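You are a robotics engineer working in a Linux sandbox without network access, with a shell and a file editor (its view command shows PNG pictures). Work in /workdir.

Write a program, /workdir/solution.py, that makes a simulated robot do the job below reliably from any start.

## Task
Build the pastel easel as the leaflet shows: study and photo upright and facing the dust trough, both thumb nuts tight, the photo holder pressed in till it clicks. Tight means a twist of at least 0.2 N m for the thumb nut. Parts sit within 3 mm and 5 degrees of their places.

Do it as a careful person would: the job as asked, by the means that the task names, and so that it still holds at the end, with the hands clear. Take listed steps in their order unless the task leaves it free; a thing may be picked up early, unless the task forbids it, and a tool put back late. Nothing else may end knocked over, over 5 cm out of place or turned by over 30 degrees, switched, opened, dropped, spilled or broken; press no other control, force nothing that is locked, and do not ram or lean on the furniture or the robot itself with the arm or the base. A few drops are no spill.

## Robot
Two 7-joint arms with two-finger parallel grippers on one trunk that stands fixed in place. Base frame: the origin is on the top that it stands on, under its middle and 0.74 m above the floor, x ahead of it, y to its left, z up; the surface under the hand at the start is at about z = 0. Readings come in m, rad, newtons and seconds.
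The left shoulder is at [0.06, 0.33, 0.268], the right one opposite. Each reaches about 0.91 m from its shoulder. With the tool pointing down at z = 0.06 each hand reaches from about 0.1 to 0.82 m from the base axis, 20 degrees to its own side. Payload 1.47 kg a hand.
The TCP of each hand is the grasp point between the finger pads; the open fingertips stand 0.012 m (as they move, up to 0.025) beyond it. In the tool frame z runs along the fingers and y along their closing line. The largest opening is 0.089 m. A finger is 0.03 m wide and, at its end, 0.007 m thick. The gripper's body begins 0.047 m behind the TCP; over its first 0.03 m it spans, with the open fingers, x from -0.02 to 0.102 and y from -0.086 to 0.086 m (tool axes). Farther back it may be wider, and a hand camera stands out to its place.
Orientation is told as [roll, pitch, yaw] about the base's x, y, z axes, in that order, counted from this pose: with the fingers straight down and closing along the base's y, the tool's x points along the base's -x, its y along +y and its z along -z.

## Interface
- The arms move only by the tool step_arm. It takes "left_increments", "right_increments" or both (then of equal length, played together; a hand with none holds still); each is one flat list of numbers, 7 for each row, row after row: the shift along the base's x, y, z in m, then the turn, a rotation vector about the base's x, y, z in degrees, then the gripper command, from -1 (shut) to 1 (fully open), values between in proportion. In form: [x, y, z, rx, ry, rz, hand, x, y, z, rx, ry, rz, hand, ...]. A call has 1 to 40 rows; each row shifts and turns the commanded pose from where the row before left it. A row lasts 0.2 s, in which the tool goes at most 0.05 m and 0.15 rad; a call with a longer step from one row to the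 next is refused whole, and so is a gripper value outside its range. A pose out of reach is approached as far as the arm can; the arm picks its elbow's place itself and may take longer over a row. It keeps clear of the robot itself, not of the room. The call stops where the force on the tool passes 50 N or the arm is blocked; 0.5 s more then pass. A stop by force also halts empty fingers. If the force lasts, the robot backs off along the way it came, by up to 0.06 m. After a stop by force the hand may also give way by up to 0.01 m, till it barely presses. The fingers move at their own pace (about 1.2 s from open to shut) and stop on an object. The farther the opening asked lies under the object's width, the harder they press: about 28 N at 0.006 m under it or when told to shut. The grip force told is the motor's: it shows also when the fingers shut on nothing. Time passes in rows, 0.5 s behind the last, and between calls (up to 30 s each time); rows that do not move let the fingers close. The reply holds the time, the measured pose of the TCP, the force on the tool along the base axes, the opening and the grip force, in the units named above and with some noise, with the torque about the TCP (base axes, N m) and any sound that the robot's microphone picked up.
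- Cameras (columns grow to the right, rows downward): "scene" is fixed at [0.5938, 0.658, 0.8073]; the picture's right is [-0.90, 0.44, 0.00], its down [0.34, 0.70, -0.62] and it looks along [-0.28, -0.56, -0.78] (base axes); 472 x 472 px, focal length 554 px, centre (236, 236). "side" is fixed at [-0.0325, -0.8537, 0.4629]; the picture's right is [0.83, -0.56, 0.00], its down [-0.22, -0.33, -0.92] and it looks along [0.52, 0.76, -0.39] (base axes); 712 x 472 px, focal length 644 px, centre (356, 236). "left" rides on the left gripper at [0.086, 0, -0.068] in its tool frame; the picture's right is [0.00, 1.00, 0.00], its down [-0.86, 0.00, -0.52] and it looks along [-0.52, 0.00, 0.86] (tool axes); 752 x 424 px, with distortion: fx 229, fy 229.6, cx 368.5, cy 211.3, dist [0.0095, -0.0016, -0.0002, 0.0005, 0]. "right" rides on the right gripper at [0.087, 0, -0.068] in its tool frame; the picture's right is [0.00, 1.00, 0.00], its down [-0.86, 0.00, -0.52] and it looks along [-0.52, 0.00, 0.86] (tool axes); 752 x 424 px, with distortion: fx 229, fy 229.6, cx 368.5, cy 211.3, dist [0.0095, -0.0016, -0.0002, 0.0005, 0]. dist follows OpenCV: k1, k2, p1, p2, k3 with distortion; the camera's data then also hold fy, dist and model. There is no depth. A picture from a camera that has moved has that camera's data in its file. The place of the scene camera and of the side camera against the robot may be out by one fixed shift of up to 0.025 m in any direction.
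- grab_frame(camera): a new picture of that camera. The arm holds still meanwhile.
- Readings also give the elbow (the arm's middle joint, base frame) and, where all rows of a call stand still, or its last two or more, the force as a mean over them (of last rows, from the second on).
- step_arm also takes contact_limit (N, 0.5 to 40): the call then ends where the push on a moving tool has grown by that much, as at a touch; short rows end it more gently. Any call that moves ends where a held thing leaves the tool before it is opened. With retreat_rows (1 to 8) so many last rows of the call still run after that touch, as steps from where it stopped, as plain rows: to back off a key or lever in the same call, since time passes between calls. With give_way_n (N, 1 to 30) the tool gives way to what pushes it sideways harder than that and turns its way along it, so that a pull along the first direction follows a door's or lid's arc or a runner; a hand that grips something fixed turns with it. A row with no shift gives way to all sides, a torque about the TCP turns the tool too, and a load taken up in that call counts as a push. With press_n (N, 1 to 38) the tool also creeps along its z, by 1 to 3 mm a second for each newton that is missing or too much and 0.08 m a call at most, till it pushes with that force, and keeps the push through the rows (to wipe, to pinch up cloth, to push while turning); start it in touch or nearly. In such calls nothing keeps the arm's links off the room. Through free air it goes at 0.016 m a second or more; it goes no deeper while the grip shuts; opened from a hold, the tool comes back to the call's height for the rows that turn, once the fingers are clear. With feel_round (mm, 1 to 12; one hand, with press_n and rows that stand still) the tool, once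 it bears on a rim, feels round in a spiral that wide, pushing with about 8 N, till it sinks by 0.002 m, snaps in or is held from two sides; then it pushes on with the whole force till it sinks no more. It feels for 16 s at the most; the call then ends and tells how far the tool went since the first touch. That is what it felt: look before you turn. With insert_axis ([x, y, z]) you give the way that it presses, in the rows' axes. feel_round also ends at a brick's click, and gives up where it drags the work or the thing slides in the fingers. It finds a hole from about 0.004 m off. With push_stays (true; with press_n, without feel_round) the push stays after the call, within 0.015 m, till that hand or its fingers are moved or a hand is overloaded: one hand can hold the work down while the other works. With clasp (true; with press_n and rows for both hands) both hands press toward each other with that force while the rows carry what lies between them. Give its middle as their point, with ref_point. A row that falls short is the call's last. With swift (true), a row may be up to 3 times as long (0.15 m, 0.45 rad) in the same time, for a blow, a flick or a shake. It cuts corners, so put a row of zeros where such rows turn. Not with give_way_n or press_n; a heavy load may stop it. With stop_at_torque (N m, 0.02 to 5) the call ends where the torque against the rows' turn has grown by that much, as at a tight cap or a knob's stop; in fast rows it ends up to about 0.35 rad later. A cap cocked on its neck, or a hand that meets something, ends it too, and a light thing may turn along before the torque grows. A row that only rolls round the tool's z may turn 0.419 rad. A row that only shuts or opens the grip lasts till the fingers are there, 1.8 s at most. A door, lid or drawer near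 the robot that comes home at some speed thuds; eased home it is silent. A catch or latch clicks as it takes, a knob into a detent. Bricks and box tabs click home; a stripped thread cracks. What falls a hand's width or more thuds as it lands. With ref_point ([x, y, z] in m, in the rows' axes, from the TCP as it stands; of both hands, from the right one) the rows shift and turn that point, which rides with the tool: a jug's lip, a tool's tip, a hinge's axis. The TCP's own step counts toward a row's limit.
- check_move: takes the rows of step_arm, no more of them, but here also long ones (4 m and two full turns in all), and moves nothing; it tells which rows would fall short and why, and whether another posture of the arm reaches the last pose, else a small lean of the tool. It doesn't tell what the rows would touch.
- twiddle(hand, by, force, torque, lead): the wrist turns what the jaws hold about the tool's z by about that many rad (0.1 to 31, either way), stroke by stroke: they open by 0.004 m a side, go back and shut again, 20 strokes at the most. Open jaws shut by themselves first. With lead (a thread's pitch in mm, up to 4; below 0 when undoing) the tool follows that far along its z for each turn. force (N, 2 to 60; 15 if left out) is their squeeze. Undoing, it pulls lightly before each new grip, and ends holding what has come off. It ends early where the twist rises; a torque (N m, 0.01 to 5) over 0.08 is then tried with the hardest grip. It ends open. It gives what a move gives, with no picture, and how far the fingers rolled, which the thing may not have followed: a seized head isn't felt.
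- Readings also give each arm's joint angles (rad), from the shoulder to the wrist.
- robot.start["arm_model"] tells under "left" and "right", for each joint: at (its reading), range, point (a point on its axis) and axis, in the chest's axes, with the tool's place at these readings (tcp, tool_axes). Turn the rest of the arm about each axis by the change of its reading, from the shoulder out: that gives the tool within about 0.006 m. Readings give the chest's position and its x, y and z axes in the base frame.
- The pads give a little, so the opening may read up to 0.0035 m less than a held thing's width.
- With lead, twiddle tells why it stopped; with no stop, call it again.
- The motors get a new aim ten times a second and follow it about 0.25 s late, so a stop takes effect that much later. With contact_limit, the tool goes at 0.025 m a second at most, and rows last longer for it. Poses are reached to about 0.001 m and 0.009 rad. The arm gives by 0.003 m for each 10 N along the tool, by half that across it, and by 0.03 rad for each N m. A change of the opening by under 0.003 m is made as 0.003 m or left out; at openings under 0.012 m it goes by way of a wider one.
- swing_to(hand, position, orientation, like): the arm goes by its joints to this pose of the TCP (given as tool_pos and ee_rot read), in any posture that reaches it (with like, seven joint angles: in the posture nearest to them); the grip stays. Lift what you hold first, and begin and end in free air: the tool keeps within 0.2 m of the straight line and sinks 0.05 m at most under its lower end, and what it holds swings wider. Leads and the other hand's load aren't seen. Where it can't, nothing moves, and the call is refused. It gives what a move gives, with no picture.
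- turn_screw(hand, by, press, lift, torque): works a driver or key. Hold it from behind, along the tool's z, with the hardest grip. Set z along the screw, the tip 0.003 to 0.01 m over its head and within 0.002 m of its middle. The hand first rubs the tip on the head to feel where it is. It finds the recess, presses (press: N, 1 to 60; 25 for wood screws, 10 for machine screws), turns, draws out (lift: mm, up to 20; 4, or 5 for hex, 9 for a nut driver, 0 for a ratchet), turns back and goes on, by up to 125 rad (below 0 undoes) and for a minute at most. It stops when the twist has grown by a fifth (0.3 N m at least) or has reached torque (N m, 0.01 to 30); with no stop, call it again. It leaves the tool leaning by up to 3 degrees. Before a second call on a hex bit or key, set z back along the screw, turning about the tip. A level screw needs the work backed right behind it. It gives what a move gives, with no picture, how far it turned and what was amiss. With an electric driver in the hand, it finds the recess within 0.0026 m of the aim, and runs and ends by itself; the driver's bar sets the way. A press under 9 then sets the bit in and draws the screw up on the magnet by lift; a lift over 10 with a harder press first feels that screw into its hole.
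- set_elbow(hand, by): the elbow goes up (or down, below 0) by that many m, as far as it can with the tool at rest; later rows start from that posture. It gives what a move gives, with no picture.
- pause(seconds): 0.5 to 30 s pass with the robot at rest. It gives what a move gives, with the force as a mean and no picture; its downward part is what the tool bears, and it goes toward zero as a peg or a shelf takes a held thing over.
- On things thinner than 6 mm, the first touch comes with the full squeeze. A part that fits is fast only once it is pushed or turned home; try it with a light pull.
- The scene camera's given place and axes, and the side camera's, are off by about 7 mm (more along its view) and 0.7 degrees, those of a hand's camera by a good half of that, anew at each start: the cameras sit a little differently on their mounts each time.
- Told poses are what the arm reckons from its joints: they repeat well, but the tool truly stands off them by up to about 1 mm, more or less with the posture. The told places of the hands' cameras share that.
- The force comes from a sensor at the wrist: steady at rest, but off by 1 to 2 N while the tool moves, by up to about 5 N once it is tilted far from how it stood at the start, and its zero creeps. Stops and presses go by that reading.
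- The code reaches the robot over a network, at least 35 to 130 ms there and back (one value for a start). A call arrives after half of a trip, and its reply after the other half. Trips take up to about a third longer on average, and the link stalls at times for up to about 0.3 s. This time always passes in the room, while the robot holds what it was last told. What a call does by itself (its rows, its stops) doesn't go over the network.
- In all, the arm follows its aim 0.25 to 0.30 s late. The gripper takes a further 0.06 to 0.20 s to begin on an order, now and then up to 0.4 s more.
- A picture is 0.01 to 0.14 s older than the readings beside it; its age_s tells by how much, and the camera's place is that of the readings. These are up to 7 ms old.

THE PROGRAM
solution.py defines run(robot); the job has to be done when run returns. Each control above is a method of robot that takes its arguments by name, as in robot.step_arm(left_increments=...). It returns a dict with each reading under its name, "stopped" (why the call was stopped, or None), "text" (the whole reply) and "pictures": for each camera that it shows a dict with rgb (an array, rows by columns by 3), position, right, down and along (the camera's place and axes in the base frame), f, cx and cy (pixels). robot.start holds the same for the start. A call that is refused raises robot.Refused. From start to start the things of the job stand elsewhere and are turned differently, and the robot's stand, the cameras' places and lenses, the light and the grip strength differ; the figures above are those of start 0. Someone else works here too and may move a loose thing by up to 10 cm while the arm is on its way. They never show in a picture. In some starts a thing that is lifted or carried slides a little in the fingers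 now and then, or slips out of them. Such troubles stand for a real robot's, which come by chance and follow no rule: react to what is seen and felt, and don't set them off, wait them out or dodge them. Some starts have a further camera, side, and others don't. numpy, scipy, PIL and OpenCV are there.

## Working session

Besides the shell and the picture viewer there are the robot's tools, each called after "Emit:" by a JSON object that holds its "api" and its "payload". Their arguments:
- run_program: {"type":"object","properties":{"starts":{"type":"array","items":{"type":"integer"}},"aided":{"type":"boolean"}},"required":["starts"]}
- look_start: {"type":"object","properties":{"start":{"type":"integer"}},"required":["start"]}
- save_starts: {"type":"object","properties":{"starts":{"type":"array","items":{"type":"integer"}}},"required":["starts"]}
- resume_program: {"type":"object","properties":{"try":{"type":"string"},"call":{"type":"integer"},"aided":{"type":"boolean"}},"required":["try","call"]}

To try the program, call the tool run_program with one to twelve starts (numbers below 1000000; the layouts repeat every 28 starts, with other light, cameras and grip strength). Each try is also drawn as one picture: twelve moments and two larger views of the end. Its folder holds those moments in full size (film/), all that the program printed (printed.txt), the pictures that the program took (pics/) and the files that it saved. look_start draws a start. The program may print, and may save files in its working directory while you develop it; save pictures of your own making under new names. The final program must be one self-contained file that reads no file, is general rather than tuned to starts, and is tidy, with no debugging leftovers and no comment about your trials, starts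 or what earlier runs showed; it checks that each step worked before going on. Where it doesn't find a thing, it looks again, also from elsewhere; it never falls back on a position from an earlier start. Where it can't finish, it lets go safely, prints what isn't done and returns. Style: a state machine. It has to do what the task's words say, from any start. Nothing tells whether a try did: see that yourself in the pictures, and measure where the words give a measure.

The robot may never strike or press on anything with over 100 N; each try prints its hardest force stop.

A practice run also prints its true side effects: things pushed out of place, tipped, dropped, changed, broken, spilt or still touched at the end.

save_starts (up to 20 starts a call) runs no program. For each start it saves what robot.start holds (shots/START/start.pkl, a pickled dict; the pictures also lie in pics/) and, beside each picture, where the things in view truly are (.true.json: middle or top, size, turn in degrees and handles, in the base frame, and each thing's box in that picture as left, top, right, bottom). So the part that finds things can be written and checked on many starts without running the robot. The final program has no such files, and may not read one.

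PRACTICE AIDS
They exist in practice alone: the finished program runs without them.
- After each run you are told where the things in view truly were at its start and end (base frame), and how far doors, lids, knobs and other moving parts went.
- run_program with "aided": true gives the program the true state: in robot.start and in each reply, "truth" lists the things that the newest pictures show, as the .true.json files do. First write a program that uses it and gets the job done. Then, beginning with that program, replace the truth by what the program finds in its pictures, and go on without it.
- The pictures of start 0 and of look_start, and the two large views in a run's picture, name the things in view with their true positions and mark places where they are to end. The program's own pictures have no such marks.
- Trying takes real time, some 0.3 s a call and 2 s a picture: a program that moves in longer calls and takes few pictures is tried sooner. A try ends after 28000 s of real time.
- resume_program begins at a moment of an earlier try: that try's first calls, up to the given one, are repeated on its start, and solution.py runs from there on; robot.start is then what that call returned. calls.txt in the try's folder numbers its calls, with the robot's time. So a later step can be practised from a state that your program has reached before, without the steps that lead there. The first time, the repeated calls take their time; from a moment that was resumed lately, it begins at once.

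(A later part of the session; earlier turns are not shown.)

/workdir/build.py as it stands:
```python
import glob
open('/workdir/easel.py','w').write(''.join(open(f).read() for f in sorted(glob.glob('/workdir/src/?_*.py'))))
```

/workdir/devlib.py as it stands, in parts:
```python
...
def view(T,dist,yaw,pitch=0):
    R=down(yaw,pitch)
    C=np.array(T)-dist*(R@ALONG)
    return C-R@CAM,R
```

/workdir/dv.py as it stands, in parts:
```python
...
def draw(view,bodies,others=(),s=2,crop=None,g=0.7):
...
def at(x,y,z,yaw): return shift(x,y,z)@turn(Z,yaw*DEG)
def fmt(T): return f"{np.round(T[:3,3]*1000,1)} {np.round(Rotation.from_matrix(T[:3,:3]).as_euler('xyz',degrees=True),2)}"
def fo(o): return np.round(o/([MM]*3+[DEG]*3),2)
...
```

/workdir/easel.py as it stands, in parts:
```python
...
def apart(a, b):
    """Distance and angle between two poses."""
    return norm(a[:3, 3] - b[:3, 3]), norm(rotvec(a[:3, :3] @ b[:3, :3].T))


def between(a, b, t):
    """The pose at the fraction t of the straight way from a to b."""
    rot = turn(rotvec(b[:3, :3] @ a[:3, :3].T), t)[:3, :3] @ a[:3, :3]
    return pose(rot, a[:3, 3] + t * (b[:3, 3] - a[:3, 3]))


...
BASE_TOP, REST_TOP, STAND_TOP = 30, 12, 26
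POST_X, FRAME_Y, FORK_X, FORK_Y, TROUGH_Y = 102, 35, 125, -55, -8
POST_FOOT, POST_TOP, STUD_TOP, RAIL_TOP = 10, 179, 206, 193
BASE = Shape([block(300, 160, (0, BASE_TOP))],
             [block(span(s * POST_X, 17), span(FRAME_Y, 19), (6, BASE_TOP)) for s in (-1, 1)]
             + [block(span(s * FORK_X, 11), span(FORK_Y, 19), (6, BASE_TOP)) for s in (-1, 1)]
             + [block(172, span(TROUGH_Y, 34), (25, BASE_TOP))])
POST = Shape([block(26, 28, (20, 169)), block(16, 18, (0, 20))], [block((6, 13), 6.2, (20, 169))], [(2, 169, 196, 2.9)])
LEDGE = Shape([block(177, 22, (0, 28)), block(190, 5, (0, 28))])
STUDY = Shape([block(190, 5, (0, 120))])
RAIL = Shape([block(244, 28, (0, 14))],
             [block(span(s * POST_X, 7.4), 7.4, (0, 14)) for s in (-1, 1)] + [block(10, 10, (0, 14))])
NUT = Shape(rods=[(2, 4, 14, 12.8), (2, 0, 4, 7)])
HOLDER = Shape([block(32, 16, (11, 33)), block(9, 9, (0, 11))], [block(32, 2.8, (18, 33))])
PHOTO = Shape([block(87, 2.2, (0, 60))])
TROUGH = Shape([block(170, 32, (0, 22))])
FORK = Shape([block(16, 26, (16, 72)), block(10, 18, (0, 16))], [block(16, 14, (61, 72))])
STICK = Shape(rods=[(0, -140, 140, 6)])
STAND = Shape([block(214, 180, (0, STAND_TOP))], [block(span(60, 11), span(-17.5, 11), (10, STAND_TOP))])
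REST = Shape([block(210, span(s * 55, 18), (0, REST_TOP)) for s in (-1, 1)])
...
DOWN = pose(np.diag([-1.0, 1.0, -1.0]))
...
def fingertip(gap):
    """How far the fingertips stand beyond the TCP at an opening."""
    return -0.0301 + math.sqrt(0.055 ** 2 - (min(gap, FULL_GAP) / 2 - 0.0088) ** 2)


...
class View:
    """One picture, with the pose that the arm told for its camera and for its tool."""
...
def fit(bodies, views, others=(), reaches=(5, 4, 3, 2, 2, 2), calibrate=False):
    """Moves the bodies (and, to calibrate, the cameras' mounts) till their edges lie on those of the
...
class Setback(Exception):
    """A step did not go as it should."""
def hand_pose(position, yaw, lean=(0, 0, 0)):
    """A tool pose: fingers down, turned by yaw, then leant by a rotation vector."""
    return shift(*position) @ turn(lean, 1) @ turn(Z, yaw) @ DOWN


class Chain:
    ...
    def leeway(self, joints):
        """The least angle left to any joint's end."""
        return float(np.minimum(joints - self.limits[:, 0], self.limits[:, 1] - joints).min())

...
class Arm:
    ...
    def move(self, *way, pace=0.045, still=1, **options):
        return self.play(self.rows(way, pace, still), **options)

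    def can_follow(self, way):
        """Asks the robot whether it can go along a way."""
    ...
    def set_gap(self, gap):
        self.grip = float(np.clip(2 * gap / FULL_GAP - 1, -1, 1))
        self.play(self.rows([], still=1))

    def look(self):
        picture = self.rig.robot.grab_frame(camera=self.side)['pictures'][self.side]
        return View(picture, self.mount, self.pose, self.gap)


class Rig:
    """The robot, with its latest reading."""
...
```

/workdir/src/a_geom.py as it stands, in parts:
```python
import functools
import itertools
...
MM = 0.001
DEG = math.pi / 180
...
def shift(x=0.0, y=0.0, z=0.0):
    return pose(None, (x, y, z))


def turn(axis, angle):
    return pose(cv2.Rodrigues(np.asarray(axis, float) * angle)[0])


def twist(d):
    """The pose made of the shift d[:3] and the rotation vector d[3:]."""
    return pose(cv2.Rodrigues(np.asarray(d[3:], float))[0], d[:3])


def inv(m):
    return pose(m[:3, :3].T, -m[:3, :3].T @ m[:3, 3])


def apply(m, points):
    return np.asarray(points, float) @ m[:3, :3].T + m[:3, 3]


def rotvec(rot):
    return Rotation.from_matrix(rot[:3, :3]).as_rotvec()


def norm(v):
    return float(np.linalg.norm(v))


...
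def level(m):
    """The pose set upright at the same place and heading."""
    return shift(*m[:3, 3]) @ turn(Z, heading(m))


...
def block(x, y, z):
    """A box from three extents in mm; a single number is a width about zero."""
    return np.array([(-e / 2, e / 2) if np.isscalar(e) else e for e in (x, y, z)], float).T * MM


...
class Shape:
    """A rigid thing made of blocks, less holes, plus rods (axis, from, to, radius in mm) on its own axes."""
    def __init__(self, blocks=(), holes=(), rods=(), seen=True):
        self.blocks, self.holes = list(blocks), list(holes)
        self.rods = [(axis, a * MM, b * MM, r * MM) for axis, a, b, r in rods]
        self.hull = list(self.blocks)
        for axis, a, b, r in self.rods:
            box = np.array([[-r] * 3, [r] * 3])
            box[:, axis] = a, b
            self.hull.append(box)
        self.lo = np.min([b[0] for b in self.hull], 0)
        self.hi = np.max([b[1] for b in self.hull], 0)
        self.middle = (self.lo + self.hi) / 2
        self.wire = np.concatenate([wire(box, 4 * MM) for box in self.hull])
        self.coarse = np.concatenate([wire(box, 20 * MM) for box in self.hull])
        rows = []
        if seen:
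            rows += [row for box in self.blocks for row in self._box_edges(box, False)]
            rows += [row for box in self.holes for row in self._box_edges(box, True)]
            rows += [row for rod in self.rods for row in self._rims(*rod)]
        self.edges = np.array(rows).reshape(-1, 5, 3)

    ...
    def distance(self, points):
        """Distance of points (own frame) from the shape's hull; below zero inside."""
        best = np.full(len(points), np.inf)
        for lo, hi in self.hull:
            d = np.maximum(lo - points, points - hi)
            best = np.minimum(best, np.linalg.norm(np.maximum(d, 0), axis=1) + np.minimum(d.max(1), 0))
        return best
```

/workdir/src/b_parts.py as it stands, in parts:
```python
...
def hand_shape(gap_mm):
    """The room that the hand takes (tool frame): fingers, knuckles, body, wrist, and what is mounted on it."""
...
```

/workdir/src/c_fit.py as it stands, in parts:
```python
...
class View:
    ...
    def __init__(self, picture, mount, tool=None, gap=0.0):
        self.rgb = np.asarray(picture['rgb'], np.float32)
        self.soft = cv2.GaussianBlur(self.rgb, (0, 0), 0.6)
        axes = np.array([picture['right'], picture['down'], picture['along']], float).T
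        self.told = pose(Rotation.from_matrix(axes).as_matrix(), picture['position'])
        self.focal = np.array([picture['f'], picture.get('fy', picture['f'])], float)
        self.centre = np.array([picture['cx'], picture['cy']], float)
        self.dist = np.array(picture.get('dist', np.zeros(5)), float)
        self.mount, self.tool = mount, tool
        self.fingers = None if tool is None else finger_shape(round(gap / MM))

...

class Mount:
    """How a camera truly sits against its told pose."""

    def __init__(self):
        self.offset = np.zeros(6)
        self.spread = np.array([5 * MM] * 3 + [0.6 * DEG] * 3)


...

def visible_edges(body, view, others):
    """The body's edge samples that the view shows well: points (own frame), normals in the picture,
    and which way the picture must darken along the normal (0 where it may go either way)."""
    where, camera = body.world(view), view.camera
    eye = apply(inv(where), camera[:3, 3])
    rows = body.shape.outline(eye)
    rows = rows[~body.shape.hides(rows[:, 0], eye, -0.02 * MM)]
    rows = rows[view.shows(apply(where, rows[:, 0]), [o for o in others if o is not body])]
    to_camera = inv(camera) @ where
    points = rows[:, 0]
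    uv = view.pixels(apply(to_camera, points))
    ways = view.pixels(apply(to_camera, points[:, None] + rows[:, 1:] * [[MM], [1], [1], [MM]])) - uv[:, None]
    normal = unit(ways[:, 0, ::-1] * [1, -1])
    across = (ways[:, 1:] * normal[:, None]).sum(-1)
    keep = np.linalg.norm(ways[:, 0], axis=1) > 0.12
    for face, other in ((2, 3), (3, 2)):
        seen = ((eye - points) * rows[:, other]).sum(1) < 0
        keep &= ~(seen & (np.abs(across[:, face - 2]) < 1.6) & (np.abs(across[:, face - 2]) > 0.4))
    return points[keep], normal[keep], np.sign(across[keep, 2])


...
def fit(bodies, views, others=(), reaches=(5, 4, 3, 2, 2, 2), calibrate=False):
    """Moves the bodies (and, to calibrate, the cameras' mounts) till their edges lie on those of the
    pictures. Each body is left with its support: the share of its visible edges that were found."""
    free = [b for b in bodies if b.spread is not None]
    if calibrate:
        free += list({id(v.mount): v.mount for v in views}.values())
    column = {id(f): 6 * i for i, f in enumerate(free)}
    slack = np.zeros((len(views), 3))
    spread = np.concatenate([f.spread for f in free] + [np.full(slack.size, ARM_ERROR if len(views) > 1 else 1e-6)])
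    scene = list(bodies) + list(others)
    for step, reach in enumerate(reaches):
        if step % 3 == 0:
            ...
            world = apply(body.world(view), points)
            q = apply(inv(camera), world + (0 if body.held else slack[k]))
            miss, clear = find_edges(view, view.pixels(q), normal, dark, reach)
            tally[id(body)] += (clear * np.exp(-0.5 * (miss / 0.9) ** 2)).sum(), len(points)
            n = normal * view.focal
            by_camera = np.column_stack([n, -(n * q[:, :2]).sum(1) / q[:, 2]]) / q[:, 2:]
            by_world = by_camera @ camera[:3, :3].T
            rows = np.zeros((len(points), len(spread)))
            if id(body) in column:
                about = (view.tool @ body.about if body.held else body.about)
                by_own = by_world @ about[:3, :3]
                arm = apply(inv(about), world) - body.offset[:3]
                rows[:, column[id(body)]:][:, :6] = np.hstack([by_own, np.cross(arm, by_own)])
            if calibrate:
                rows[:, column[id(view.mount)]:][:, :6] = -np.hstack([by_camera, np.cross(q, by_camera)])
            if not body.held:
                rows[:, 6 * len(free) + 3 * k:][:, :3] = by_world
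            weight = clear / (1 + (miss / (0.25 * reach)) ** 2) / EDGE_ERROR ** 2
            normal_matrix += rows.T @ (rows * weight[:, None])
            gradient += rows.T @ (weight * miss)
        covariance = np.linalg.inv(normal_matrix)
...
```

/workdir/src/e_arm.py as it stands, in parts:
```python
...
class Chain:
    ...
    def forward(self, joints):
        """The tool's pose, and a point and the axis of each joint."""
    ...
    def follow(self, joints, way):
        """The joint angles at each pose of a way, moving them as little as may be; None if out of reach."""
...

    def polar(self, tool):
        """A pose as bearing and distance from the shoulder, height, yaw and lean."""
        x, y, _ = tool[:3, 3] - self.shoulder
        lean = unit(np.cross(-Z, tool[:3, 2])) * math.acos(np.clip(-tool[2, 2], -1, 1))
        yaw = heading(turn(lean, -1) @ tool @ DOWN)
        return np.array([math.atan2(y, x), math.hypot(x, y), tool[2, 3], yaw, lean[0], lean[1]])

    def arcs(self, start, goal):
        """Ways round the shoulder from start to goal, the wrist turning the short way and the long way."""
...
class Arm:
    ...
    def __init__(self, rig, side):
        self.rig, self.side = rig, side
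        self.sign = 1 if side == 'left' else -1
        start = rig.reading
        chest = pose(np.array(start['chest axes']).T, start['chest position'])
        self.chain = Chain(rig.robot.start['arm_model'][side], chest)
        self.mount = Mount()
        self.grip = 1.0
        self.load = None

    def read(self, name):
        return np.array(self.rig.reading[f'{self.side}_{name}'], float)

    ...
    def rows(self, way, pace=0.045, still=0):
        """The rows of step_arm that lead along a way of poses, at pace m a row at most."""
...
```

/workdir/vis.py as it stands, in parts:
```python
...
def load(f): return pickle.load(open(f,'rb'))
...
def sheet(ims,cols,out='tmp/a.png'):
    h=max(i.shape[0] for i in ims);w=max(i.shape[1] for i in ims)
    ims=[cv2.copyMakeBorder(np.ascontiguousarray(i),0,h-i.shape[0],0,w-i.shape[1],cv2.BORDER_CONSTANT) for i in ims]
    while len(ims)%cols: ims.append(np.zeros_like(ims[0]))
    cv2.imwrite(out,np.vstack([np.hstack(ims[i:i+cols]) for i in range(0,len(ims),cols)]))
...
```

View /workdir/tmp/a.png

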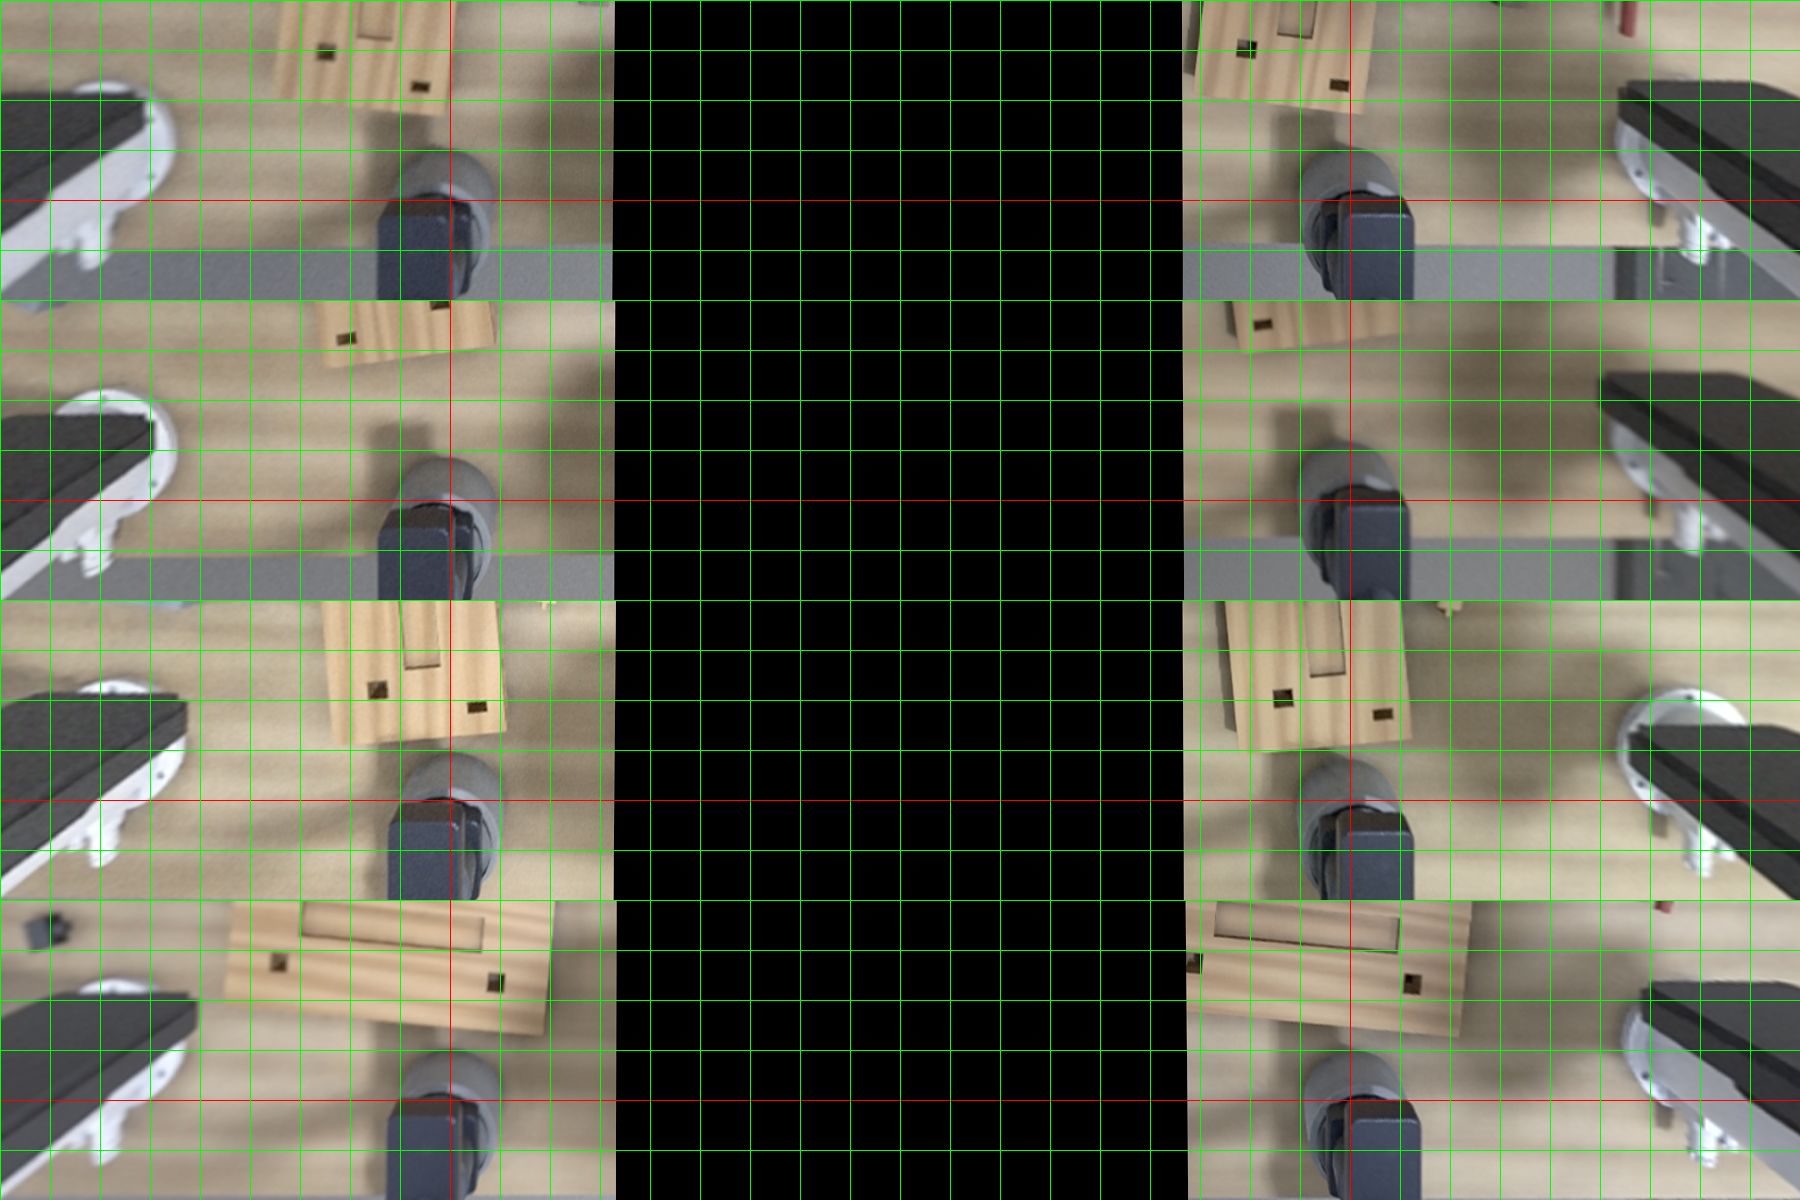

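```bash
cd /workdir; python - <<'E'
s=open('src/c_fit.py').read()
a=s.index('class Mount:');b=s.index('def visible_edges')
s=s[:a]+'''class Freedom:
    """How far something may lie off its supposed pose (mm and degrees, on the axes of the frame about),
    and how far it was found to."""

    def __init__(self, spread, about=np.eye(4)):
        self.spread = np.array(spread, float) * ([MM] * 3 + [DEG] * 3)
        self.about = about
        self.offset = np.zeros(6)


class Body:
    """A shape at a supposed pose: in the base frame or, for a thing in the hand, in the tool's frame.
    Bodies that share a freedom move as one; a body with none stays where it is."""

    def __init__(self, shape, where, freedom=None, held=False):
        self.shape, self.prior, self.freedom, self.held = shape, where, freedom, held
        self.support, self.count, self.doubt = 0.0, 0, None

    @property
    def pose(self):
        if self.freedom is None:
            return self.prior
        return self.freedom.about @ twist(self.freedom.offset) @ inv(self.freedom.about) @ self.prior

    def world(self, view):
        return view.tool @ self.pose if self.held else self.pose


def loose(shape, where, spread):
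    """A body that may shift and turn about its middle, on axes that are set upright."""
    return Body(shape, where, Freedom(spread, level(where @ shift(*shape.middle))))


'''+s[b:]
s=s.replace("free = [b for b in bodies if b.spread is not None]","free = list({id(b.freedom): b.freedom for b in bodies if b.freedom}.values())")
s=s.replace("""            if id(body) in column:
                about = (view.tool @ body.about if body.held else body.about)
                by_own = by_world @ about[:3, :3]
                arm = apply(inv(about), world) - body.offset[:3]
                rows[:, column[id(body)]:][:, :6]""","""            if body.freedom:
                about = view.tool @ body.freedom.about if body.held else body.freedom.about
                by_own = by_world @ about[:3, :3]
                arm = apply(inv(about), world) - body.freedom.offset[:3]
                rows[:, column[id(body.freedom)]:][:, :6]""")
s=s.replace("""        if id(body) in column:
            body.doubt = np.sqrt(np.diag(covariance))[column[id(body)]:][:6]""","""        if body.freedom:
            body.doubt = np.sqrt(np.diag(covariance))[column[id(body.freedom)]:][:6]""")
open('src/c_fit.py','w').write(s)
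s=open('src/e_arm.py').read()
s=s.replace("self.mount = Mount()","self.mount = Freedom((5, 5, 5, 0.6, 0.6, 0.6))")
s=s.replace('''    def polar(self, tool):''','''    def forearm(self, joints):
        """Middles of the balls that hold the forearm and the wrist."""
        _, points, axes = self.forward(joints)
        return points[4] + np.arange(7)[:, None] * 0.05 * axes[4]

    def polar(self, tool):''')
open('src/e_arm.py','w').write(s)
s=open('src/a_geom.py').read()
s=s.replace('''def twist(d):''','''def at(x, y, z, yaw=0):
    """An upright pose from mm and degrees."""
    return shift(x * MM, y * MM, z * MM) @ turn(Z, yaw * DEG)


def twist(d):''')
s=s.replace("import functools","import dataclasses\nimport enum\nimport functools")
s=s.replace("        self.wire = np.concatenate(","        self.radius = norm(self.hi - self.middle)\n        self.wire = np.concatenate(")
open('src/a_geom.py','w').write(s)
E
sed -i '/^def at(x,y,z,yaw)/d' dv.py
cat > src/f_scene.py <<'E'


# ---------------------------------------------------------------- what stands where

SHAPES = {'base': BASE, 'stand': STAND, 'rest': REST, 'post 1': POST, 'post 2': POST, 'ledge': LEDGE, 'study': STUDY,
          'rail': RAIL, 'nut 1': NUT, 'nut 2': NUT, 'holder': HOLDER, 'photo': PHOTO, 'trough': TROUGH,
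          'fork 1': FORK, 'fork 2': FORK, 'stick': STICK}
IN_STAND = {'post 1': at(-75, 5, 6), 'post 2': at(-15, 5, 6, 180), 'study': at(0, 74, 6), 'photo': at(58, 26, 14),
            'nut 1': at(30, -65, 26), 'nut 2': at(80, -65, 26), 'fork 1': at(-75, -60, 10), 'fork 2': at(-25, -60, 10)}
TRUNK = Shape([block((-120, 52), 104, (0, 110)), block((-120, 25), 70, (110, 800))], seen=False)
COLUMN = Shape([block(128, 76, (0, 20)), block(76, 128, (0, 20)), block(104, 104, (0, 330))], seen=False)
FOREARM_RADIUS = 0.055
CELL, CORNER, CELLS = 0.01, np.array([-0.3, -1.0]), (130, 200)


def cells(points):
    """The cells of the table's grid that points lie over."""
    index = np.clip(((points[..., :2] - CORNER) / CELL).astype(int), 0, np.array(CELLS) - 1)
    return index[..., 0], index[..., 1]


def distance_between(a, where_a, b, where_b, most):
    """The distance between two shapes, or most where it is more than that."""
    b_in_a = inv(where_a) @ where_b
    if norm(apply(b_in_a, b.middle) - a.middle) > a.radius + b.radius + most:
        return most
    for shape, points in ((a, apply(b_in_a, b.wire)), (b, apply(inv(b_in_a), a.coarse))):
        points = points[((points > shape.lo - most) & (points < shape.hi + most)).all(1)]
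        if len(points):
            most = min(most, shape.distance(points).min())
    return most


class Scene:
    """Where the kit's things are believed to be, and how high other things stand on the table."""

    def __init__(self, rig):
        self.where = {}
        self.clutter = np.zeros(CELLS)
        self.robot = [(TRUNK, np.eye(4))] + [(COLUMN, shift(*arm.chain.shoulder[:2])) for arm in rig.arms]

    def bodies(self, but=()):
        return [Body(SHAPES[name], where) for name, where in self.where.items() if name not in but]

    def solids(self, but=()):
        return [(body.shape, body.prior) for body in self.bodies(but)] + self.robot

    def crowding(self, shape, poses, but=()):
        """A cost for how close a shape comes to other things at these poses; infinite where it touches."""
        gaps = [min(distance_between(shape, p, *solid, 0.02) for p in poses) for solid in self.solids(but)]
        points = np.concatenate([apply(p, shape.coarse) for p in poses])
        if min(*gaps, points[:, 2].min()) < 0.5 * MM:
            return math.inf
        cost = sum((1 - gap / 0.02) ** 2 for gap in gaps)
        for reach in (1, 3):
            cost += 2.0 * bool((points[:, 2] < maximum_filter(self.clutter, reach)[cells(points)]).any())
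        return cost

    def forearm_crowding(self, balls):
        gaps = [shape.distance(apply(inv(where), balls)).min() - FOREARM_RADIUS for shape, where in self.solids()[:-3]]
        if min(gaps, default=1) < 0:
            return math.inf
        over = (balls[:, 2] - maximum_filter(self.clutter, 9)[cells(balls)]).min() - FOREARM_RADIUS
        return sum(max(0, 1 - gap / 0.03) ** 2 for gap in gaps) + 3.0 * (over < 0.01)

    def skyline(self):
        """The height of the highest thing in and round each cell."""
        heights = self.clutter.copy()
        for shape, where in self.solids():
            points = apply(where, shape.wire)
            np.maximum.at(heights, cells(points), points[:, 2])
        return maximum_filter(np.maximum(heights, BASE_TOP * MM), 5)


@dataclasses.dataclass
class Load:
    """A part in the hand, with its pose in the tool's frame."""
    name: str
    where: np.ndarray


def route(arm, start, joints, goal, skyline, load=None):
    """A way from start to goal that passes over everything, with the joint angles along it; None if there is none."""
    points = hand_shape(89).coarse
    if load:
        points = np.concatenate([points, apply(load.where, SHAPES[load.name].coarse)])
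    for arc in arm.chain.arcs(start, goal):
        swept = np.array([apply(p, points) for p in arc])
        needed = np.array([p[2, 3] for p in arc]) + (skyline[cells(swept)] + 0.02 - swept[..., 2]).max(1)
        needed = maximum_filter(needed, 3)
        needed = np.minimum(np.maximum.accumulate(needed), np.maximum.accumulate(needed[::-1])[::-1])
        way = [shift(z=max(0, z - p[2, 3])) @ p for p, z in zip(arc, needed)] + [goal]
        postures = arm.chain.follow(joints, way) if needed.max() < 0.55 else None
        if postures:
            return way, postures
    return None
E
python build.py; python -c "import easel"
```

```text
(no output)
```

```bash
cd /workdir; cat > src/g_steps.py <<'E'


# ---------------------------------------------------------------- the leaflet's steps

@dataclasses.dataclass
class Grip:
    """A way to hold a part: the tool's pose in the part's frame, and the openings to hold and to come and go with."""
    tool: np.ndarray
    width: float
    opening: float
    cost: float = 0.0
    back: float = 0.0
    slant: np.ndarray = dataclasses.field(default_factory=lambda: np.eye(4))


def pinch(tip, width, yaws, room=7, cost=0.0):
    """Grips from above with the fingertips at tip; lengths in mm, yaws in degrees."""
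    return [Grip(at(*tip, yaw) @ DOWN @ shift(z=-fingertip(width * MM)), width * MM, (width + 2 * room) * MM, cost)
            for yaw in yaws]


def holder_grips():
    """Leaning grips across the holder's width, to take it lying and to set it in upright."""
    grips = []
    for yaw, (lean, y, z, cost) in itertools.product((0, 180), ((45, 5.0, 22.0, 0.0), (60, 1.8, 23.5, 0.3), (90, -6.0, 29.0, 1.0))):
        tip = at(0, 0, 0, yaw) @ at(0, y, z, 90) @ turn(Y, lean * DEG)
        grips.append(Grip(tip @ DOWN @ shift(z=-fingertip(32 * MM)), 32 * MM, 46 * MM, cost, back=0.04))
    return grips


def trough_grips():
    """Grips on the trough's front wall; it is set down slanting, so that the hand leans away from the frame."""
    grips = []
    for side, x, lean in itertools.product((0, 180), (0, -25, 25), (9, 13)):
        for grip in pinch((x, -15.4, 8), 1.2, (0, 180), room=6, cost=abs(x) / 50 + (lean - 9) / 8):
            slant = at(0, -16, 0) @ turn(X, lean * DEG) @ at(0, 16, 0)
            grips.append(dataclasses.replace(grip, tool=at(0, 0, 0, side) @ grip.tool, back=0.22,
                                             slant=at(0, 0, 0, side) @ slant @ at(0, 0, 0, side)))
    return grips


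def bridge(where, kind, point):
    """The upright frame midway between a point (mm) of two like parts, facing as the base does."""
    a, b = (apply(where[f'{kind} {k}'], np.array(point) * MM) for k in (1, 2))
    along = (b - a) * np.sign((b - a) @ where['base'][:3, 0])
    return shift(*(a + b) / 2) @ turn(Z, math.atan2(along[1], along[0]))


def either_way(seat):
    return [seat, seat @ at(0, 0, 0, 180)]


def post_seats(where):
    return [where['base'] @ at(s * POST_X, FRAME_Y, POST_FOOT, 90 + 90 * s) for s in (-1, 1)]


def ledge_seats(where):
    return either_way(bridge(where, 'post', (9.5, 0, 169)) @ at(0, 0, BASE_TOP - POST_TOP))


def study_seats(where):
    return [bridge(where, 'post', (9.5, 0, 169)) @ at(0, 0, BASE_TOP + 28 - POST_TOP)]


def rail_seats(where):
    return either_way(bridge(where, 'post', (0, 0, 196)) @ at(0, 0, POST_TOP - STUD_TOP))


def nut_seats(where):
    return [level(where[post] @ at(0, 0, 196)) @ at(0, 0, RAIL_TOP - STUD_TOP, yaw)
            for post in ('post 1', 'post 2') for yaw in range(0, 360, 45)]


def holder_seats(where):
    return either_way(level(where['rail']) @ at(0, 0, 3))


def photo_seats(where):
    slot = level(where['holder'] @ at(0, 0, 18))
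    return [max(either_way(slot), key=lambda seat: seat[:3, 0] @ where['base'][:3, 0])]


def trough_seats(where):
    return either_way(where['base'] @ at(0, TROUGH_Y, 25))


def fork_seats(where):
    return [seat for s in (-1, 1) for seat in either_way(where['base'] @ at(s * FORK_X, FORK_Y, 14))]


def stick_seats(where):
    return either_way(bridge(where, 'fork', (0, 0, 67)))


@dataclasses.dataclass
class Step:
    """One part to put in: its seats, the things that make them, its grips, and how deep it goes in (mm)."""
    part: str
    seats: object
    mates: tuple
    grips: list
    depth: float


POSTS, FORKS = ('post 1', 'post 2'), ('fork 1', 'fork 2')
STEPS = [
    *(Step(post, post_seats, (), pinch((0, 0, 131), 28, (0, 180)) + pinch((0, 0, 131), 26, (90, 270), 5, 1), 20)
      for post in POSTS),
    Step('ledge', ledge_seats, POSTS, pinch((24.5, 0, 7), 22, (0,), 6) + pinch((-24.5, 0, 7), 22, (180,), 6), 149),
    Step('study', study_seats, POSTS, pinch((0, 0, 92), 5, (0, 180)), 121),
    Step('rail', rail_seats, POSTS, pinch((0, 0, 2.5), 28, (0, 180), 6), 27),
    *(Step(nut, nut_seats, POSTS, pinch((0, 0, 3.5), 26, range(0, 360, 45), 5), 13) for nut in ('nut 1', 'nut 2')),
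    Step('holder', holder_seats, ('rail',), holder_grips(), 11),
    Step('photo', photo_seats, ('rail', 'holder'), pinch((0, 0, 36), 2, (0, 180)), 15),
    Step('trough', trough_seats, (), trough_grips(), 5),
    *(Step(fork, fork_seats, (), pinch((0, 0, 42), 16, (90, 270), 6) + pinch((0, 0, 42), 26, (0, 180), 6), 16)
      for fork in FORKS),
    Step('stick', stick_seats, FORKS, pinch((0, 0, -8), 12, (0, 180)), 11),
]
E
cat > src/h_job.py <<'E'


# ---------------------------------------------------------------- the job

HOVER = 0.012


def raised(where, height):
    return shift(z=height) @ where


def straight(a, b, step=0.025):
    count = 1 + int(apart(a, b)[0] / step)
    return [between(a, b, k / count) for k in range(count + 1)]


@dataclasses.dataclass
class Plan:
    arm: Arm
    grip: Grip
    seat: int


class Job:
    def __init__(self, robot):
        self.rig = Rig(robot)
        self.scene = Scene(self.rig)
        self.where = self.scene.where
        self.active = None

    def note(self, *a):
        pass

    def show(self, *a, **k):
        pass

    # ---- getting about

    def travel(self, arm, goal):
        """Takes a hand to a pose, over everything; the other hand makes room first."""
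        if self.active not in (None, arm):
            self.park(self.active)
        self.active = arm
        found = route(arm, arm.pose, arm.joints, goal, self.scene.skyline(), arm.load)
        if not found or not arm.can_follow(found[0]):
            raise Setback('no way to the pose')
        stopped = arm.move(*found[0], still=2)
        if stopped:
            raise Setback(stopped)

    def park(self, arm):
        self.active = None
        self.travel(arm, hand_pose((0.25, 0.62 * arm.sign, 0.36), arm.sign * 200 * DEG))
        self.active = None

    # ---- planning

    def way_in(self, step, grip, seat):
        """The tool's poses from free air down into a seat."""
        place = seat @ grip.slant @ grip.tool
        hover = raised(place, step.depth * MM + HOVER)
        return straight(hover @ shift(z=-grip.back), hover)[:-1] + straight(hover, place)

    def plan(self, step):
        """Chooses the hand, the grip and the seat with the most room round them."""
        scene, name = self.scene, step.part
        twins = [w for other, w in self.where.items() if other != name and SHAPES[other] is SHAPES[name]]
        seats = [(k, seat) for k, seat in enumerate(step.seats(self.where))
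                 if all(apart(seat, twin)[0] > 0.02 for twin in twins)]
        options = []
        for grip in step.grips:
            hand, pick = hand_shape(round(grip.opening / MM)), self.where[name] @ grip.tool
            if pick[2, 2] > -0.5:
                continue
            cost = grip.cost + scene.crowding(hand, straight(raised(pick, 0.2), pick), [name])
            for k, seat in seats if cost < math.inf else ():
                way = self.way_in(step, grip, seat)
                total = cost + scene.crowding(hand, way, [name])
                options += [(total + 2 * max(0, -arm.sign * pick[1, 3] + 0.02) / 0.1, arm, grip, k, pick, way)
                            for arm in self.rig.arms if total < math.inf]
        best, skyline = (math.inf, None), scene.skyline()
        for cost, arm, grip, k, pick, way in sorted(options, key=lambda option: option[0]):
            if cost < best[0] - 0.2:
                cost += self.strain(arm, skyline, pick, way, Load(name, inv(grip.tool)))
                best = min(best, (cost, Plan(arm, grip, k)), key=lambda option: option[0])
        if best[1] is None:
            raise Setback(f'no way to hold the {name}')
        self.note('plan', name, round(best[0], 2), best[1].arm.side, [g is best[1].grip for g in step.grips].index(True), best[1].seat, len(options))
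        return best[1]

    def strain(self, arm, skyline, pick, way, load):
        """A cost for the postures of an arm that picks a part up and takes it along a way in."""
        fetch = route(arm, arm.pose, arm.joints, pick, skyline)
        carry = fetch and route(arm, pick, fetch[1][-1], way[0], skyline, load)
        enter = carry and arm.chain.follow(carry[1][-1], way)
        if not enter:
            return math.inf
        cost = (len(fetch[0]) + len(carry[0])) / 200
        for joints in (fetch[1][-1], carry[1][-1], enter[-1]):
            cost += 3 * max(0, 1 - arm.chain.leeway(joints) / 0.5) + self.scene.forearm_crowding(arm.chain.forearm(joints))
        return cost
E
python build.py; cat > dev.py <<'E'
"""dev helpers: truth -> poses, logging"""
import sys,os,time,pickle
sys.path.insert(0,'/workdir')
from easel import *
import easel
from dv import draw,fmt,fo,sheet
TN={'easel base':'base','grooved post':'post','hand rest fork':'fork','mounted sunset study':'study','ledge rail':'ledge','top rail':'rail','small photo card':'photo','dust trough':'trough','red hand rest stick':'stick','thumb nut':'nut','photo holder':'holder','grey batten rest':'rest','grey parts stand':'stand'}
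def truth_where(truth):
    out={}
    for t in truth:
        n=TN.get(t['name'])
        if n is None: continue
        if n in('post','fork','nut'): n+=' 2' if n+' 1' in out else ' 1'
        sh=SHAPES[n];c=np.array(t['centre'])
        T=shift(*c)@turn(Z,t['yaw']*DEG)
        if n=='holder' and t['tilt']>60: out[n]=T;continue
        if n in('stand','rest'): T[2,3]=0;out[n]=T
        else: out[n]=T@shift(*-sh.middle)
    if 'stand' in out:
        for n,T in IN_STAND.items(): out[n]=out['stand']@T
    return out
E
cat > tmp/v4.py <<'E'
import sys; sys.path.insert(0,'/workdir')
from dev import *
from vis import load
for st in (3,4,17,18):
    d=load(f'runs/009_start{st}/data.pkl');s=d['start']
    w=truth_where(s['truth'])
    m=Freedom((5,5,5,.6,.6,.6))
    vs=[View(p['pic'],m,p['tool'],p['gap']) for p in d['pics'] if p['side']=='left']
    b=loose(BASE,w['base'],(3,3,.3,.05,.05,1));fit([b],vs[3:],reaches=(14,14,12,10,8,6,5,4,3,2,2,2),calibrate=True)
    print(st,fmt(b.pose),b.support,fo(m.offset))
    for sg in (1,-1):
        h=loose(HOLDER,w['holder']@turn(X,sg*90*DEG)@shift(*-HOLDER.middle),(3,3,.3,.1,.1,3));fit([h],vs)
        print(sg,h.support,fo(h.freedom.offset))
E
python tmp/v4.py
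```

```text
3 [257.6  56.   -0. ] [-0.    0.01 -6.3 ] 0.7927485224387575 [ 1.08 -3.58 -3.99  0.31 -0.01  0.21]
1 0.6933764977534466 [ 0.8  -0.03 -0.14  0.   -0.01  0.3 ]
-1 0.3526873998966877 [ 1.11 -0.41 -0.14 -0.   -0.    0.13]
4 [310.7  47.   -0. ] [ 0.0000e+00 -2.0000e-02 -1.7231e+02] 0.8602039374387821 [-3.39 -3.19 -3.92  0.09 -0.33  0.13]
1 0.8089051686976488 [-0.7  -0.13 -0.05  0.01  0.01  0.59]
-1 0.45599136078619446 [-0.89 -0.72 -0.03 -0.01  0.01  1.65]
17 [231.  39.   0.] [-0.02  0.    5.01] 0.8837902383691916 [ 1.44  2.63  3.33 -0.18 -0.08 -0.12]
1 0.7905482931841697 [ 0.35 -0.31 -0.23 -0.01  0.   -0.07]
-1 0.43852400050298745 [ 0.14 -1.68 -0.12  0.   -0.   -0.34]
18 [176.1  50.3  -0. ] [1.000e-02 0.000e+00 8.457e+01] 0.8246716873520152 [-0.87  4.12 -3.6   0.12 -0.01 -0.06]
1 0.7679566660407016 [-0.37 -0.28 -0.13  0.01  0.01 -0.33]
-1 0.45072236219789086 [-0.61 -2.74  0.15 -0.    0.   -0.43]
```

```bash
cd /workdir; cat >> src/h_job.py <<'E'

    # ---- looking

    def calibrate(self, arm):
        """Finds how the hand's camera sits, from three looks at the base."""
        base, views = self.where['base'], []
        for angle in (60, 180, 300):
            self.travel(arm, hand_pose((*base[:2, 3], 0.235), arm.chain.polar(base)[0] + arm.sign * angle * DEG))
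            views.append(arm.look())
        body = loose(BASE, base, (8, 8, 0.3, 0.05, 0.05, 2))
        fit([body], views, self.scene.bodies(['base']), (14, 14, 12, 10, 8, 6, 5, 4, 3, 2, 2, 2), calibrate=True)
        self.show('cal', [body], views)
        self.where['base'] = body.pose

    def refine(self, spreads, views, arm=None, reaches=(4, 3, 3, 2, 2, 2)):
        """Fits the named things, and what the arm holds, to pictures."""
        bodies = {name: loose(SHAPES[name], self.where[name], spread) for name, spread in spreads.items()}
        if arm:
            bodies[arm.load.name] = Body(SHAPES[arm.load.name], arm.load.where, Freedom((1.5, 0.3, 1.5, 0.4, 1.5, 0.4)), held=True)
        fit(list(bodies.values()), views, self.scene.bodies(bodies), reaches)
        self.show(' '.join(bodies), list(bodies.values()), views)
        for name, body in bodies.items():
            if body.held:
                arm.load.where = body.pose
            else:
                self.where[name] = body.pose
        return bodies

    # ---- handling

    def take(self, step, plan):
        arm, grip, name = plan.arm, plan.grip, step.part
        shape = SHAPES[name]
        top = apply(self.where[name], shape.coarse)[:, 2].max()
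        pick = self.where[name] @ grip.tool
        low = max(0.05, top + 0.035 - pick[2, 3])
        arm.grip = 1.0
        self.travel(arm, raised(pick, low + 0.07))
        views = [arm.look()]
        arm.move(raised(pick, low), still=2)
        views.append(arm.look())
        self.refine({name: (3, 3, 0.7, 1.5, 1.5, 3)}, views, reaches=(7, 5, 4, 3, 2, 2))
        pick = self.where[name] @ grip.tool
        arm.set_gap(grip.opening)
        arm.move(raised(pick, low - 0.008), still=0)
        self.note('down', arm.move(pick, pace=0.005, contact_limit=6), arm.force)
        arm.set_gap(0)
        self.note('shut', arm.gap, arm.force, arm.read('grip_force'))
        held = inv(arm.pose) @ self.where.pop(name)
        ideal = inv(grip.tool)
        middle = apply(inv(held), Z * fingertip(grip.width) / 2)
        slip = apply(held, middle) - apply(ideal, middle)
        arm.load = Load(name, shift(slip[0], 0, slip[2]) @ ideal)
        self.note('lift', arm.move(raised(arm.pose, 0.03), pace=0.01), arm.gap, arm.force)

    def align(self, step, plan):
        arm = plan.arm
        self.travel(arm, self.way_in(step, plan.grip, step.seats(self.where)[plan.seat])[0])
        for height in (0.03, 0.008):
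            seat = step.seats(self.where)[plan.seat] @ plan.grip.slant
            arm.move(raised(seat, step.depth * MM + height) @ inv(arm.load.where), pace=0.02, still=2)
            spreads = {'base': (2, 2, 0.7, 0.05, 0.05, 1)} | {mate: (1, 1, 0.5, 0.3, 0.3, 1.5) for mate in step.mates}
            self.refine(spreads, [arm.look()], arm)

    def insert(self, step, plan):
        arm = plan.arm
        seat = step.seats(self.where)[plan.seat] @ plan.grip.slant
        goal = seat @ inv(arm.load.where)
        arm.move(raised(goal, step.depth * MM + 0.003), pace=0.01, still=1)
        self.miss('aim', step, plan)
        start = arm.pose
        for depth, pace in ((8, 0.001), (step.depth, 0.004), (step.depth + 5, 0.001)):
            stopped = arm.move(raised(start, -depth * MM), pace=pace, contact_limit=5, still=0)
            self.miss(stopped, step, plan)
            if stopped:
                break

    def miss(self, text, step, plan):
        arm = plan.arm
        seat = step.seats(self.where)[plan.seat] @ plan.grip.slant
        rel = inv(seat) @ arm.pose @ arm.load.where
        self.note(text, np.round(rel[:3, 3] / MM, 2), np.round(rotvec(rel) / DEG, 2), arm.force, arm.read('ft_torque'), arm.gap)

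    def release(self, step, plan):
        arm = plan.arm
        seat = step.seats(self.where)[plan.seat]
        arm.set_gap(plan.grip.opening)
        arm.load = None
        self.where[step.part] = seat
        way = self.way_in(step, plan.grip, seat)
        self.note('up', arm.move(raised(arm.pose, 0.01), way[0], raised(way[0], 0.05), pace=0.02, still=2))
        self.refine({step.part: (1, 1, 1, 1, 1, 2)}, [arm.look()])
E
python build.py
cat >> dev.py <<'E'

np.set_printoptions(precision=3,suppress=True,linewidth=160)
class DevJob(Job):
    n=0
    def note(self,*a):
        with open('log.txt','a') as f: print(f"[{self.rig.reading['time_s']:.0f}]",*a,file=f)
    def show(self,tag,bodies,views):
        self.n+=1
        self.note(f'  fit {self.n}',tag,*[f'\n      sup {b.support:.2f} n {b.count} off {fo(b.freedom.offset)} sd {fo(b.doubt)}' for b in bodies])
        os.makedirs('fits',exist_ok=True)
        sheet([draw(v,bodies,s=2) for v in views],1,f'fits/{self.n:03d}.jpg')
        pickle.dump((tag,[(b.prior,b.pose,b.held) for b in bodies],dict(self.where),[(v.rgb.astype(np.uint8),v.told,v.focal,v.centre,v.dist,v.mount.offset,v.tool,v.gap) for v in views]),open(f'fits/{self.n:03d}.pkl','wb'))
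    def save(self,name,**extra):
        d=dict(where=self.where,active=self.active and self.active.side,clutter=self.scene.clutter,arms={a.side:(a.chain,a.mount,a.grip,a.load) for a in self.rig.arms},**extra)
        pickle.dump(d,open(name+'.pkl','wb'))
    def restore(self,f):
        d=pickle.load(open(f,'rb'))
        self.where.update(d['where']);self.active=d['active'] and getattr(self.rig,d['active']);self.scene.clutter=d['clutter']
        for a in self.rig.arms: a.chain,a.mount,a.grip,a.load=d['arms'][a.side]
        return d
E
sed -i 's/self.mount, self.tool = mount, tool/self.mount, self.tool, self.gap = mount, tool, gap/' src/c_fit.py; python build.py
cat > solution.py <<'E'
import sys
sys.path.insert(0,'/workdir')
from dev import *
def run(robot):
    job=DevJob(robot); rig=job.rig
    job.where.update(truth_where(robot.start['truth']))
    job.where['holder']=job.where['holder']@turn(X,90*DEG)@shift(*-HOLDER.middle)
    job.calibrate(rig.right) if False else job.park(rig.right)
    job.calibrate(rig.left)
    for step in STEPS[:2]:
        plan=job.plan(step)
        job.take(step,plan); job.align(step,plan); job.insert(step,plan); job.release(step,plan)
    job.save('state')
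E
```

```text
(no output)
```

Emit:
{"api": "run_program", "payload": {"starts": [10,11,3], "aided": true}}

```text
start 10: the program ran to its end; ended at 88 s after 57 calls; force stops 0; side effects: none; picture: runs/010_start10/film.png
truly, at the start (base frame, m): easel base middle [0.244, 0.012, 0.015], turned -38.0 degrees; grooved post middle [0.348, 0.393, 0.104], turned -103.0 degrees; hand rest fork middle [0.285, 0.408, 0.046], turned -103.0 degrees; grooved post middle [0.335, 0.335, 0.104], turned 77.0 degrees; hand rest fork middle [0.274, 0.359, 0.046], turned -103.0 degrees; mounted sunset study middle [0.401, 0.305, 0.066], turned -103.0 degrees; ledge rail middle [0.387, -0.217, 0.026], turned -3.0 degrees; top rail middle [0.356, -0.293, 0.019], turned 9.0 degrees; small photo card middle [0.339, 0.259, 0.044], turned -103.0 degrees; dust trough middle [0.365, -0.352, 0.023], turned 9.0 degrees; red hand rest stick middle [0.373, -0.408, 0.018], turned 9.0 degrees; thumb nut middle [0.257, 0.306, 0.033], turned -103.0 degrees; thumb nut middle [0.246, 0.257, 0.033], turned -103.0 degrees; photo holder middle [0.515, 0.308, 0.008], turned 2.0 degrees; grey parts stand middle [0.327, 0.321, 0.017], turned -103.0 degrees; easel leaflet middle [0.641, 0.004, 0.133], turned -87.0 degrees
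truly, at the end (base frame, m): easel base middle [0.244, 0.012, 0.015], turned -38.0 degrees; grooved post middle [0.346, -0.023, 0.108], turned 142.0 degrees; hand rest fork middle [0.285, 0.408, 0.046], turned -103.0 degrees; grooved post middle [0.185, 0.102, 0.108], turned -38.0 degrees; hand rest fork middle [0.274, 0.359, 0.046], turned -103.0 degrees; mounted sunset study middle [0.401, 0.305, 0.066], turned -103.0 degrees; ledge rail middle [0.387, -0.217, 0.026], turned -3.0 degrees; top rail middle [0.356, -0.293, 0.019], turned 9.0 degrees; small photo card middle [0.339, 0.259, 0.044], turned -103.0 degrees; dust trough middle [0.365, -0.352, 0.023], turned 9.0 degrees; red hand rest stick middle [0.373, -0.408, 0.018], turned 9.0 degrees; thumb nut middle [0.257, 0.306, 0.033], turned -103.0 degrees; thumb nut middle [0.246, 0.257, 0.033], turned -103.0 degrees; photo holder middle [0.515, 0.308, 0.008], turned 2.0 degrees; small yellow bottle middle [0.3, -0.52, 0.056], turned -75.0 degrees; grey parts stand middle [0.327, 0.321, 0.017], turned -103.0 degrees

start 11: the program ran to its end; ended at 88 s after 57 calls; force stops 0; side effects: none; picture: runs/010_start11/film.png
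truly, at the start (base frame, m): easel base middle [0.232, -0.045, 0.015], turned -3.0 degrees; grooved post middle [0.392, 0.293, 0.104], turned -72.0 degrees; hand rest fork middle [0.33, 0.273, 0.046], turned -72.0 degrees; grooved post middle [0.41, 0.235, 0.104], turned 108.0 degrees; hand rest fork middle [0.345, 0.225, 0.046], turned -72.0 degrees; mounted sunset study middle [0.482, 0.243, 0.066], turned -72.0 degrees; ledge rail middle [0.412, -0.233, 0.026], turned -28.0 degrees; top rail middle [0.385, -0.283, 0.019], turned -28.0 degrees; small photo card middle [0.452, 0.172, 0.044], turned -72.0 degrees; dust trough middle [0.357, -0.336, 0.023], turned -28.0 degrees; red hand rest stick middle [0.33, -0.386, 0.018], turned -28.0 degrees; thumb nut middle [0.357, 0.171, 0.033], turned -72.0 degrees; thumb nut middle [0.373, 0.124, 0.033], turned -72.0 degrees; photo holder middle [0.234, 0.219, 0.008], turned -27.0 degrees; grey batten rest middle [0.372, -0.308, 0.009], turned -118.0 degrees; grey parts stand middle [0.41, 0.22, 0.017], turned -72.0 degrees
truly, at the end (base frame, m): easel base middle [0.232, -0.045, 0.015], turned -3.0 degrees; grooved post middle [0.336, -0.016, 0.108], turned 177.0 degrees; hand rest fork middle [0.33, 0.273, 0.046], turned -72.0 degrees; grooved post middle [0.132, -0.005, 0.108], turned -3.0 degrees; hand rest fork middle [0.345, 0.225, 0.046], turned -72.0 degrees; mounted sunset study middle [0.482, 0.243, 0.066], turned -72.0 degrees; ledge rail middle [0.412, -0.233, 0.026], turned -28.0 degrees; top rail middle [0.385, -0.283, 0.019], turned -28.0 degrees; small photo card middle [0.452, 0.172, 0.044], turned -72.0 degrees; dust trough middle [0.357, -0.336, 0.023], turned -28.0 degrees; red hand rest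 stick middle [0.33, -0.386, 0.018], turned -28.0 degrees; thumb nut middle [0.357, 0.171, 0.033], turned -72.0 degrees; thumb nut middle [0.373, 0.124, 0.033], turned -72.0 degrees; photo holder middle [0.234, 0.219, 0.008], turned -27.0 degrees; small yellow bottle middle [0.3, -0.62, 0.056], turned -75.0 degrees; small teal bottle middle [0.38, -0.62, 0.056], turned -105.0 degrees

start 3: the program ran to its end; ended at 90 s after 57 calls; force stops 0; side effects: none; picture: runs/010_start3/film.png
truly, at the start (base frame, m): easel base middle [0.257, 0.056, 0.015], turned -6.0 degrees; grooved post middle [0.437, 0.487, 0.104], turned -101.0 degrees; hand rest fork middle [0.373, 0.499, 0.046], turned -101.0 degrees; grooved post middle [0.425, 0.428, 0.104], turned 79.0 degrees; hand rest fork middle [0.364, 0.45, 0.046], turned -101.0 degrees; mounted sunset study middle [0.492, 0.4, 0.066], turned -101.0 degrees; ledge rail middle [0.325, -0.101, 0.026], turned -5.0 degrees; top rail middle [0.32, -0.158, 0.019], turned -5.0 degrees; small photo card middle [0.432, 0.353, 0.044], turned -101.0 degrees; dust trough middle [0.32, -0.351, 0.011], turned 176.0 degrees; red hand rest stick middle [0.31, -0.275, 0.018], turned -5.0 degrees; thumb nut middle [0.348, 0.397, 0.033], turned -101.0 degrees; thumb nut middle [0.339, 0.348, 0.033], turned -101.0 degrees; photo holder middle [0.291, 0.245, 0.008], turned 46.0 degrees; grey batten rest middle [0.318, -0.186, 0.009], turned -95.0 degrees; grey parts stand middle [0.418, 0.414, 0.017], turned -101.0 degrees
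truly, at the end (base frame, m): easel base middle [0.257, 0.056, 0.015], turned -6.0 degrees; grooved post middle [0.363, 0.079, 0.108], turned 174.0 degrees; hand rest fork middle [0.373, 0.499, 0.046], turned -101.0 degrees; grooved post middle [0.16, 0.102, 0.108], turned -6.0 degrees; hand rest fork middle [0.364, 0.45, 0.046], turned -101.0 degrees; mounted sunset study middle [0.492, 0.4, 0.066], turned -101.0 degrees; ledge rail middle [0.325, -0.101, 0.026], turned -5.0 degrees; top rail middle [0.32, -0.158, 0.019], turned -5.0 degrees; small photo card middle [0.432, 0.353, 0.044], turned -101.0 degrees; dust trough middle [0.32, -0.351, 0.011], turned 176.0 degrees; red hand rest stick middle [0.31, -0.275, 0.018], turned -5.0 degrees; thumb nut middle [0.348, 0.397, 0.033], turned -101.0 degrees; thumb nut middle [0.339, 0.348, 0.033], turned -101.0 degrees; photo holder middle [0.291, 0.245, 0.008], turned 46.0 degrees; small yellow bottle middle [0.3, -0.42, 0.056], turned -75.0 degrees; red spray head middle [0.3, -0.495, 0.008], turned -90.0 degrees
```

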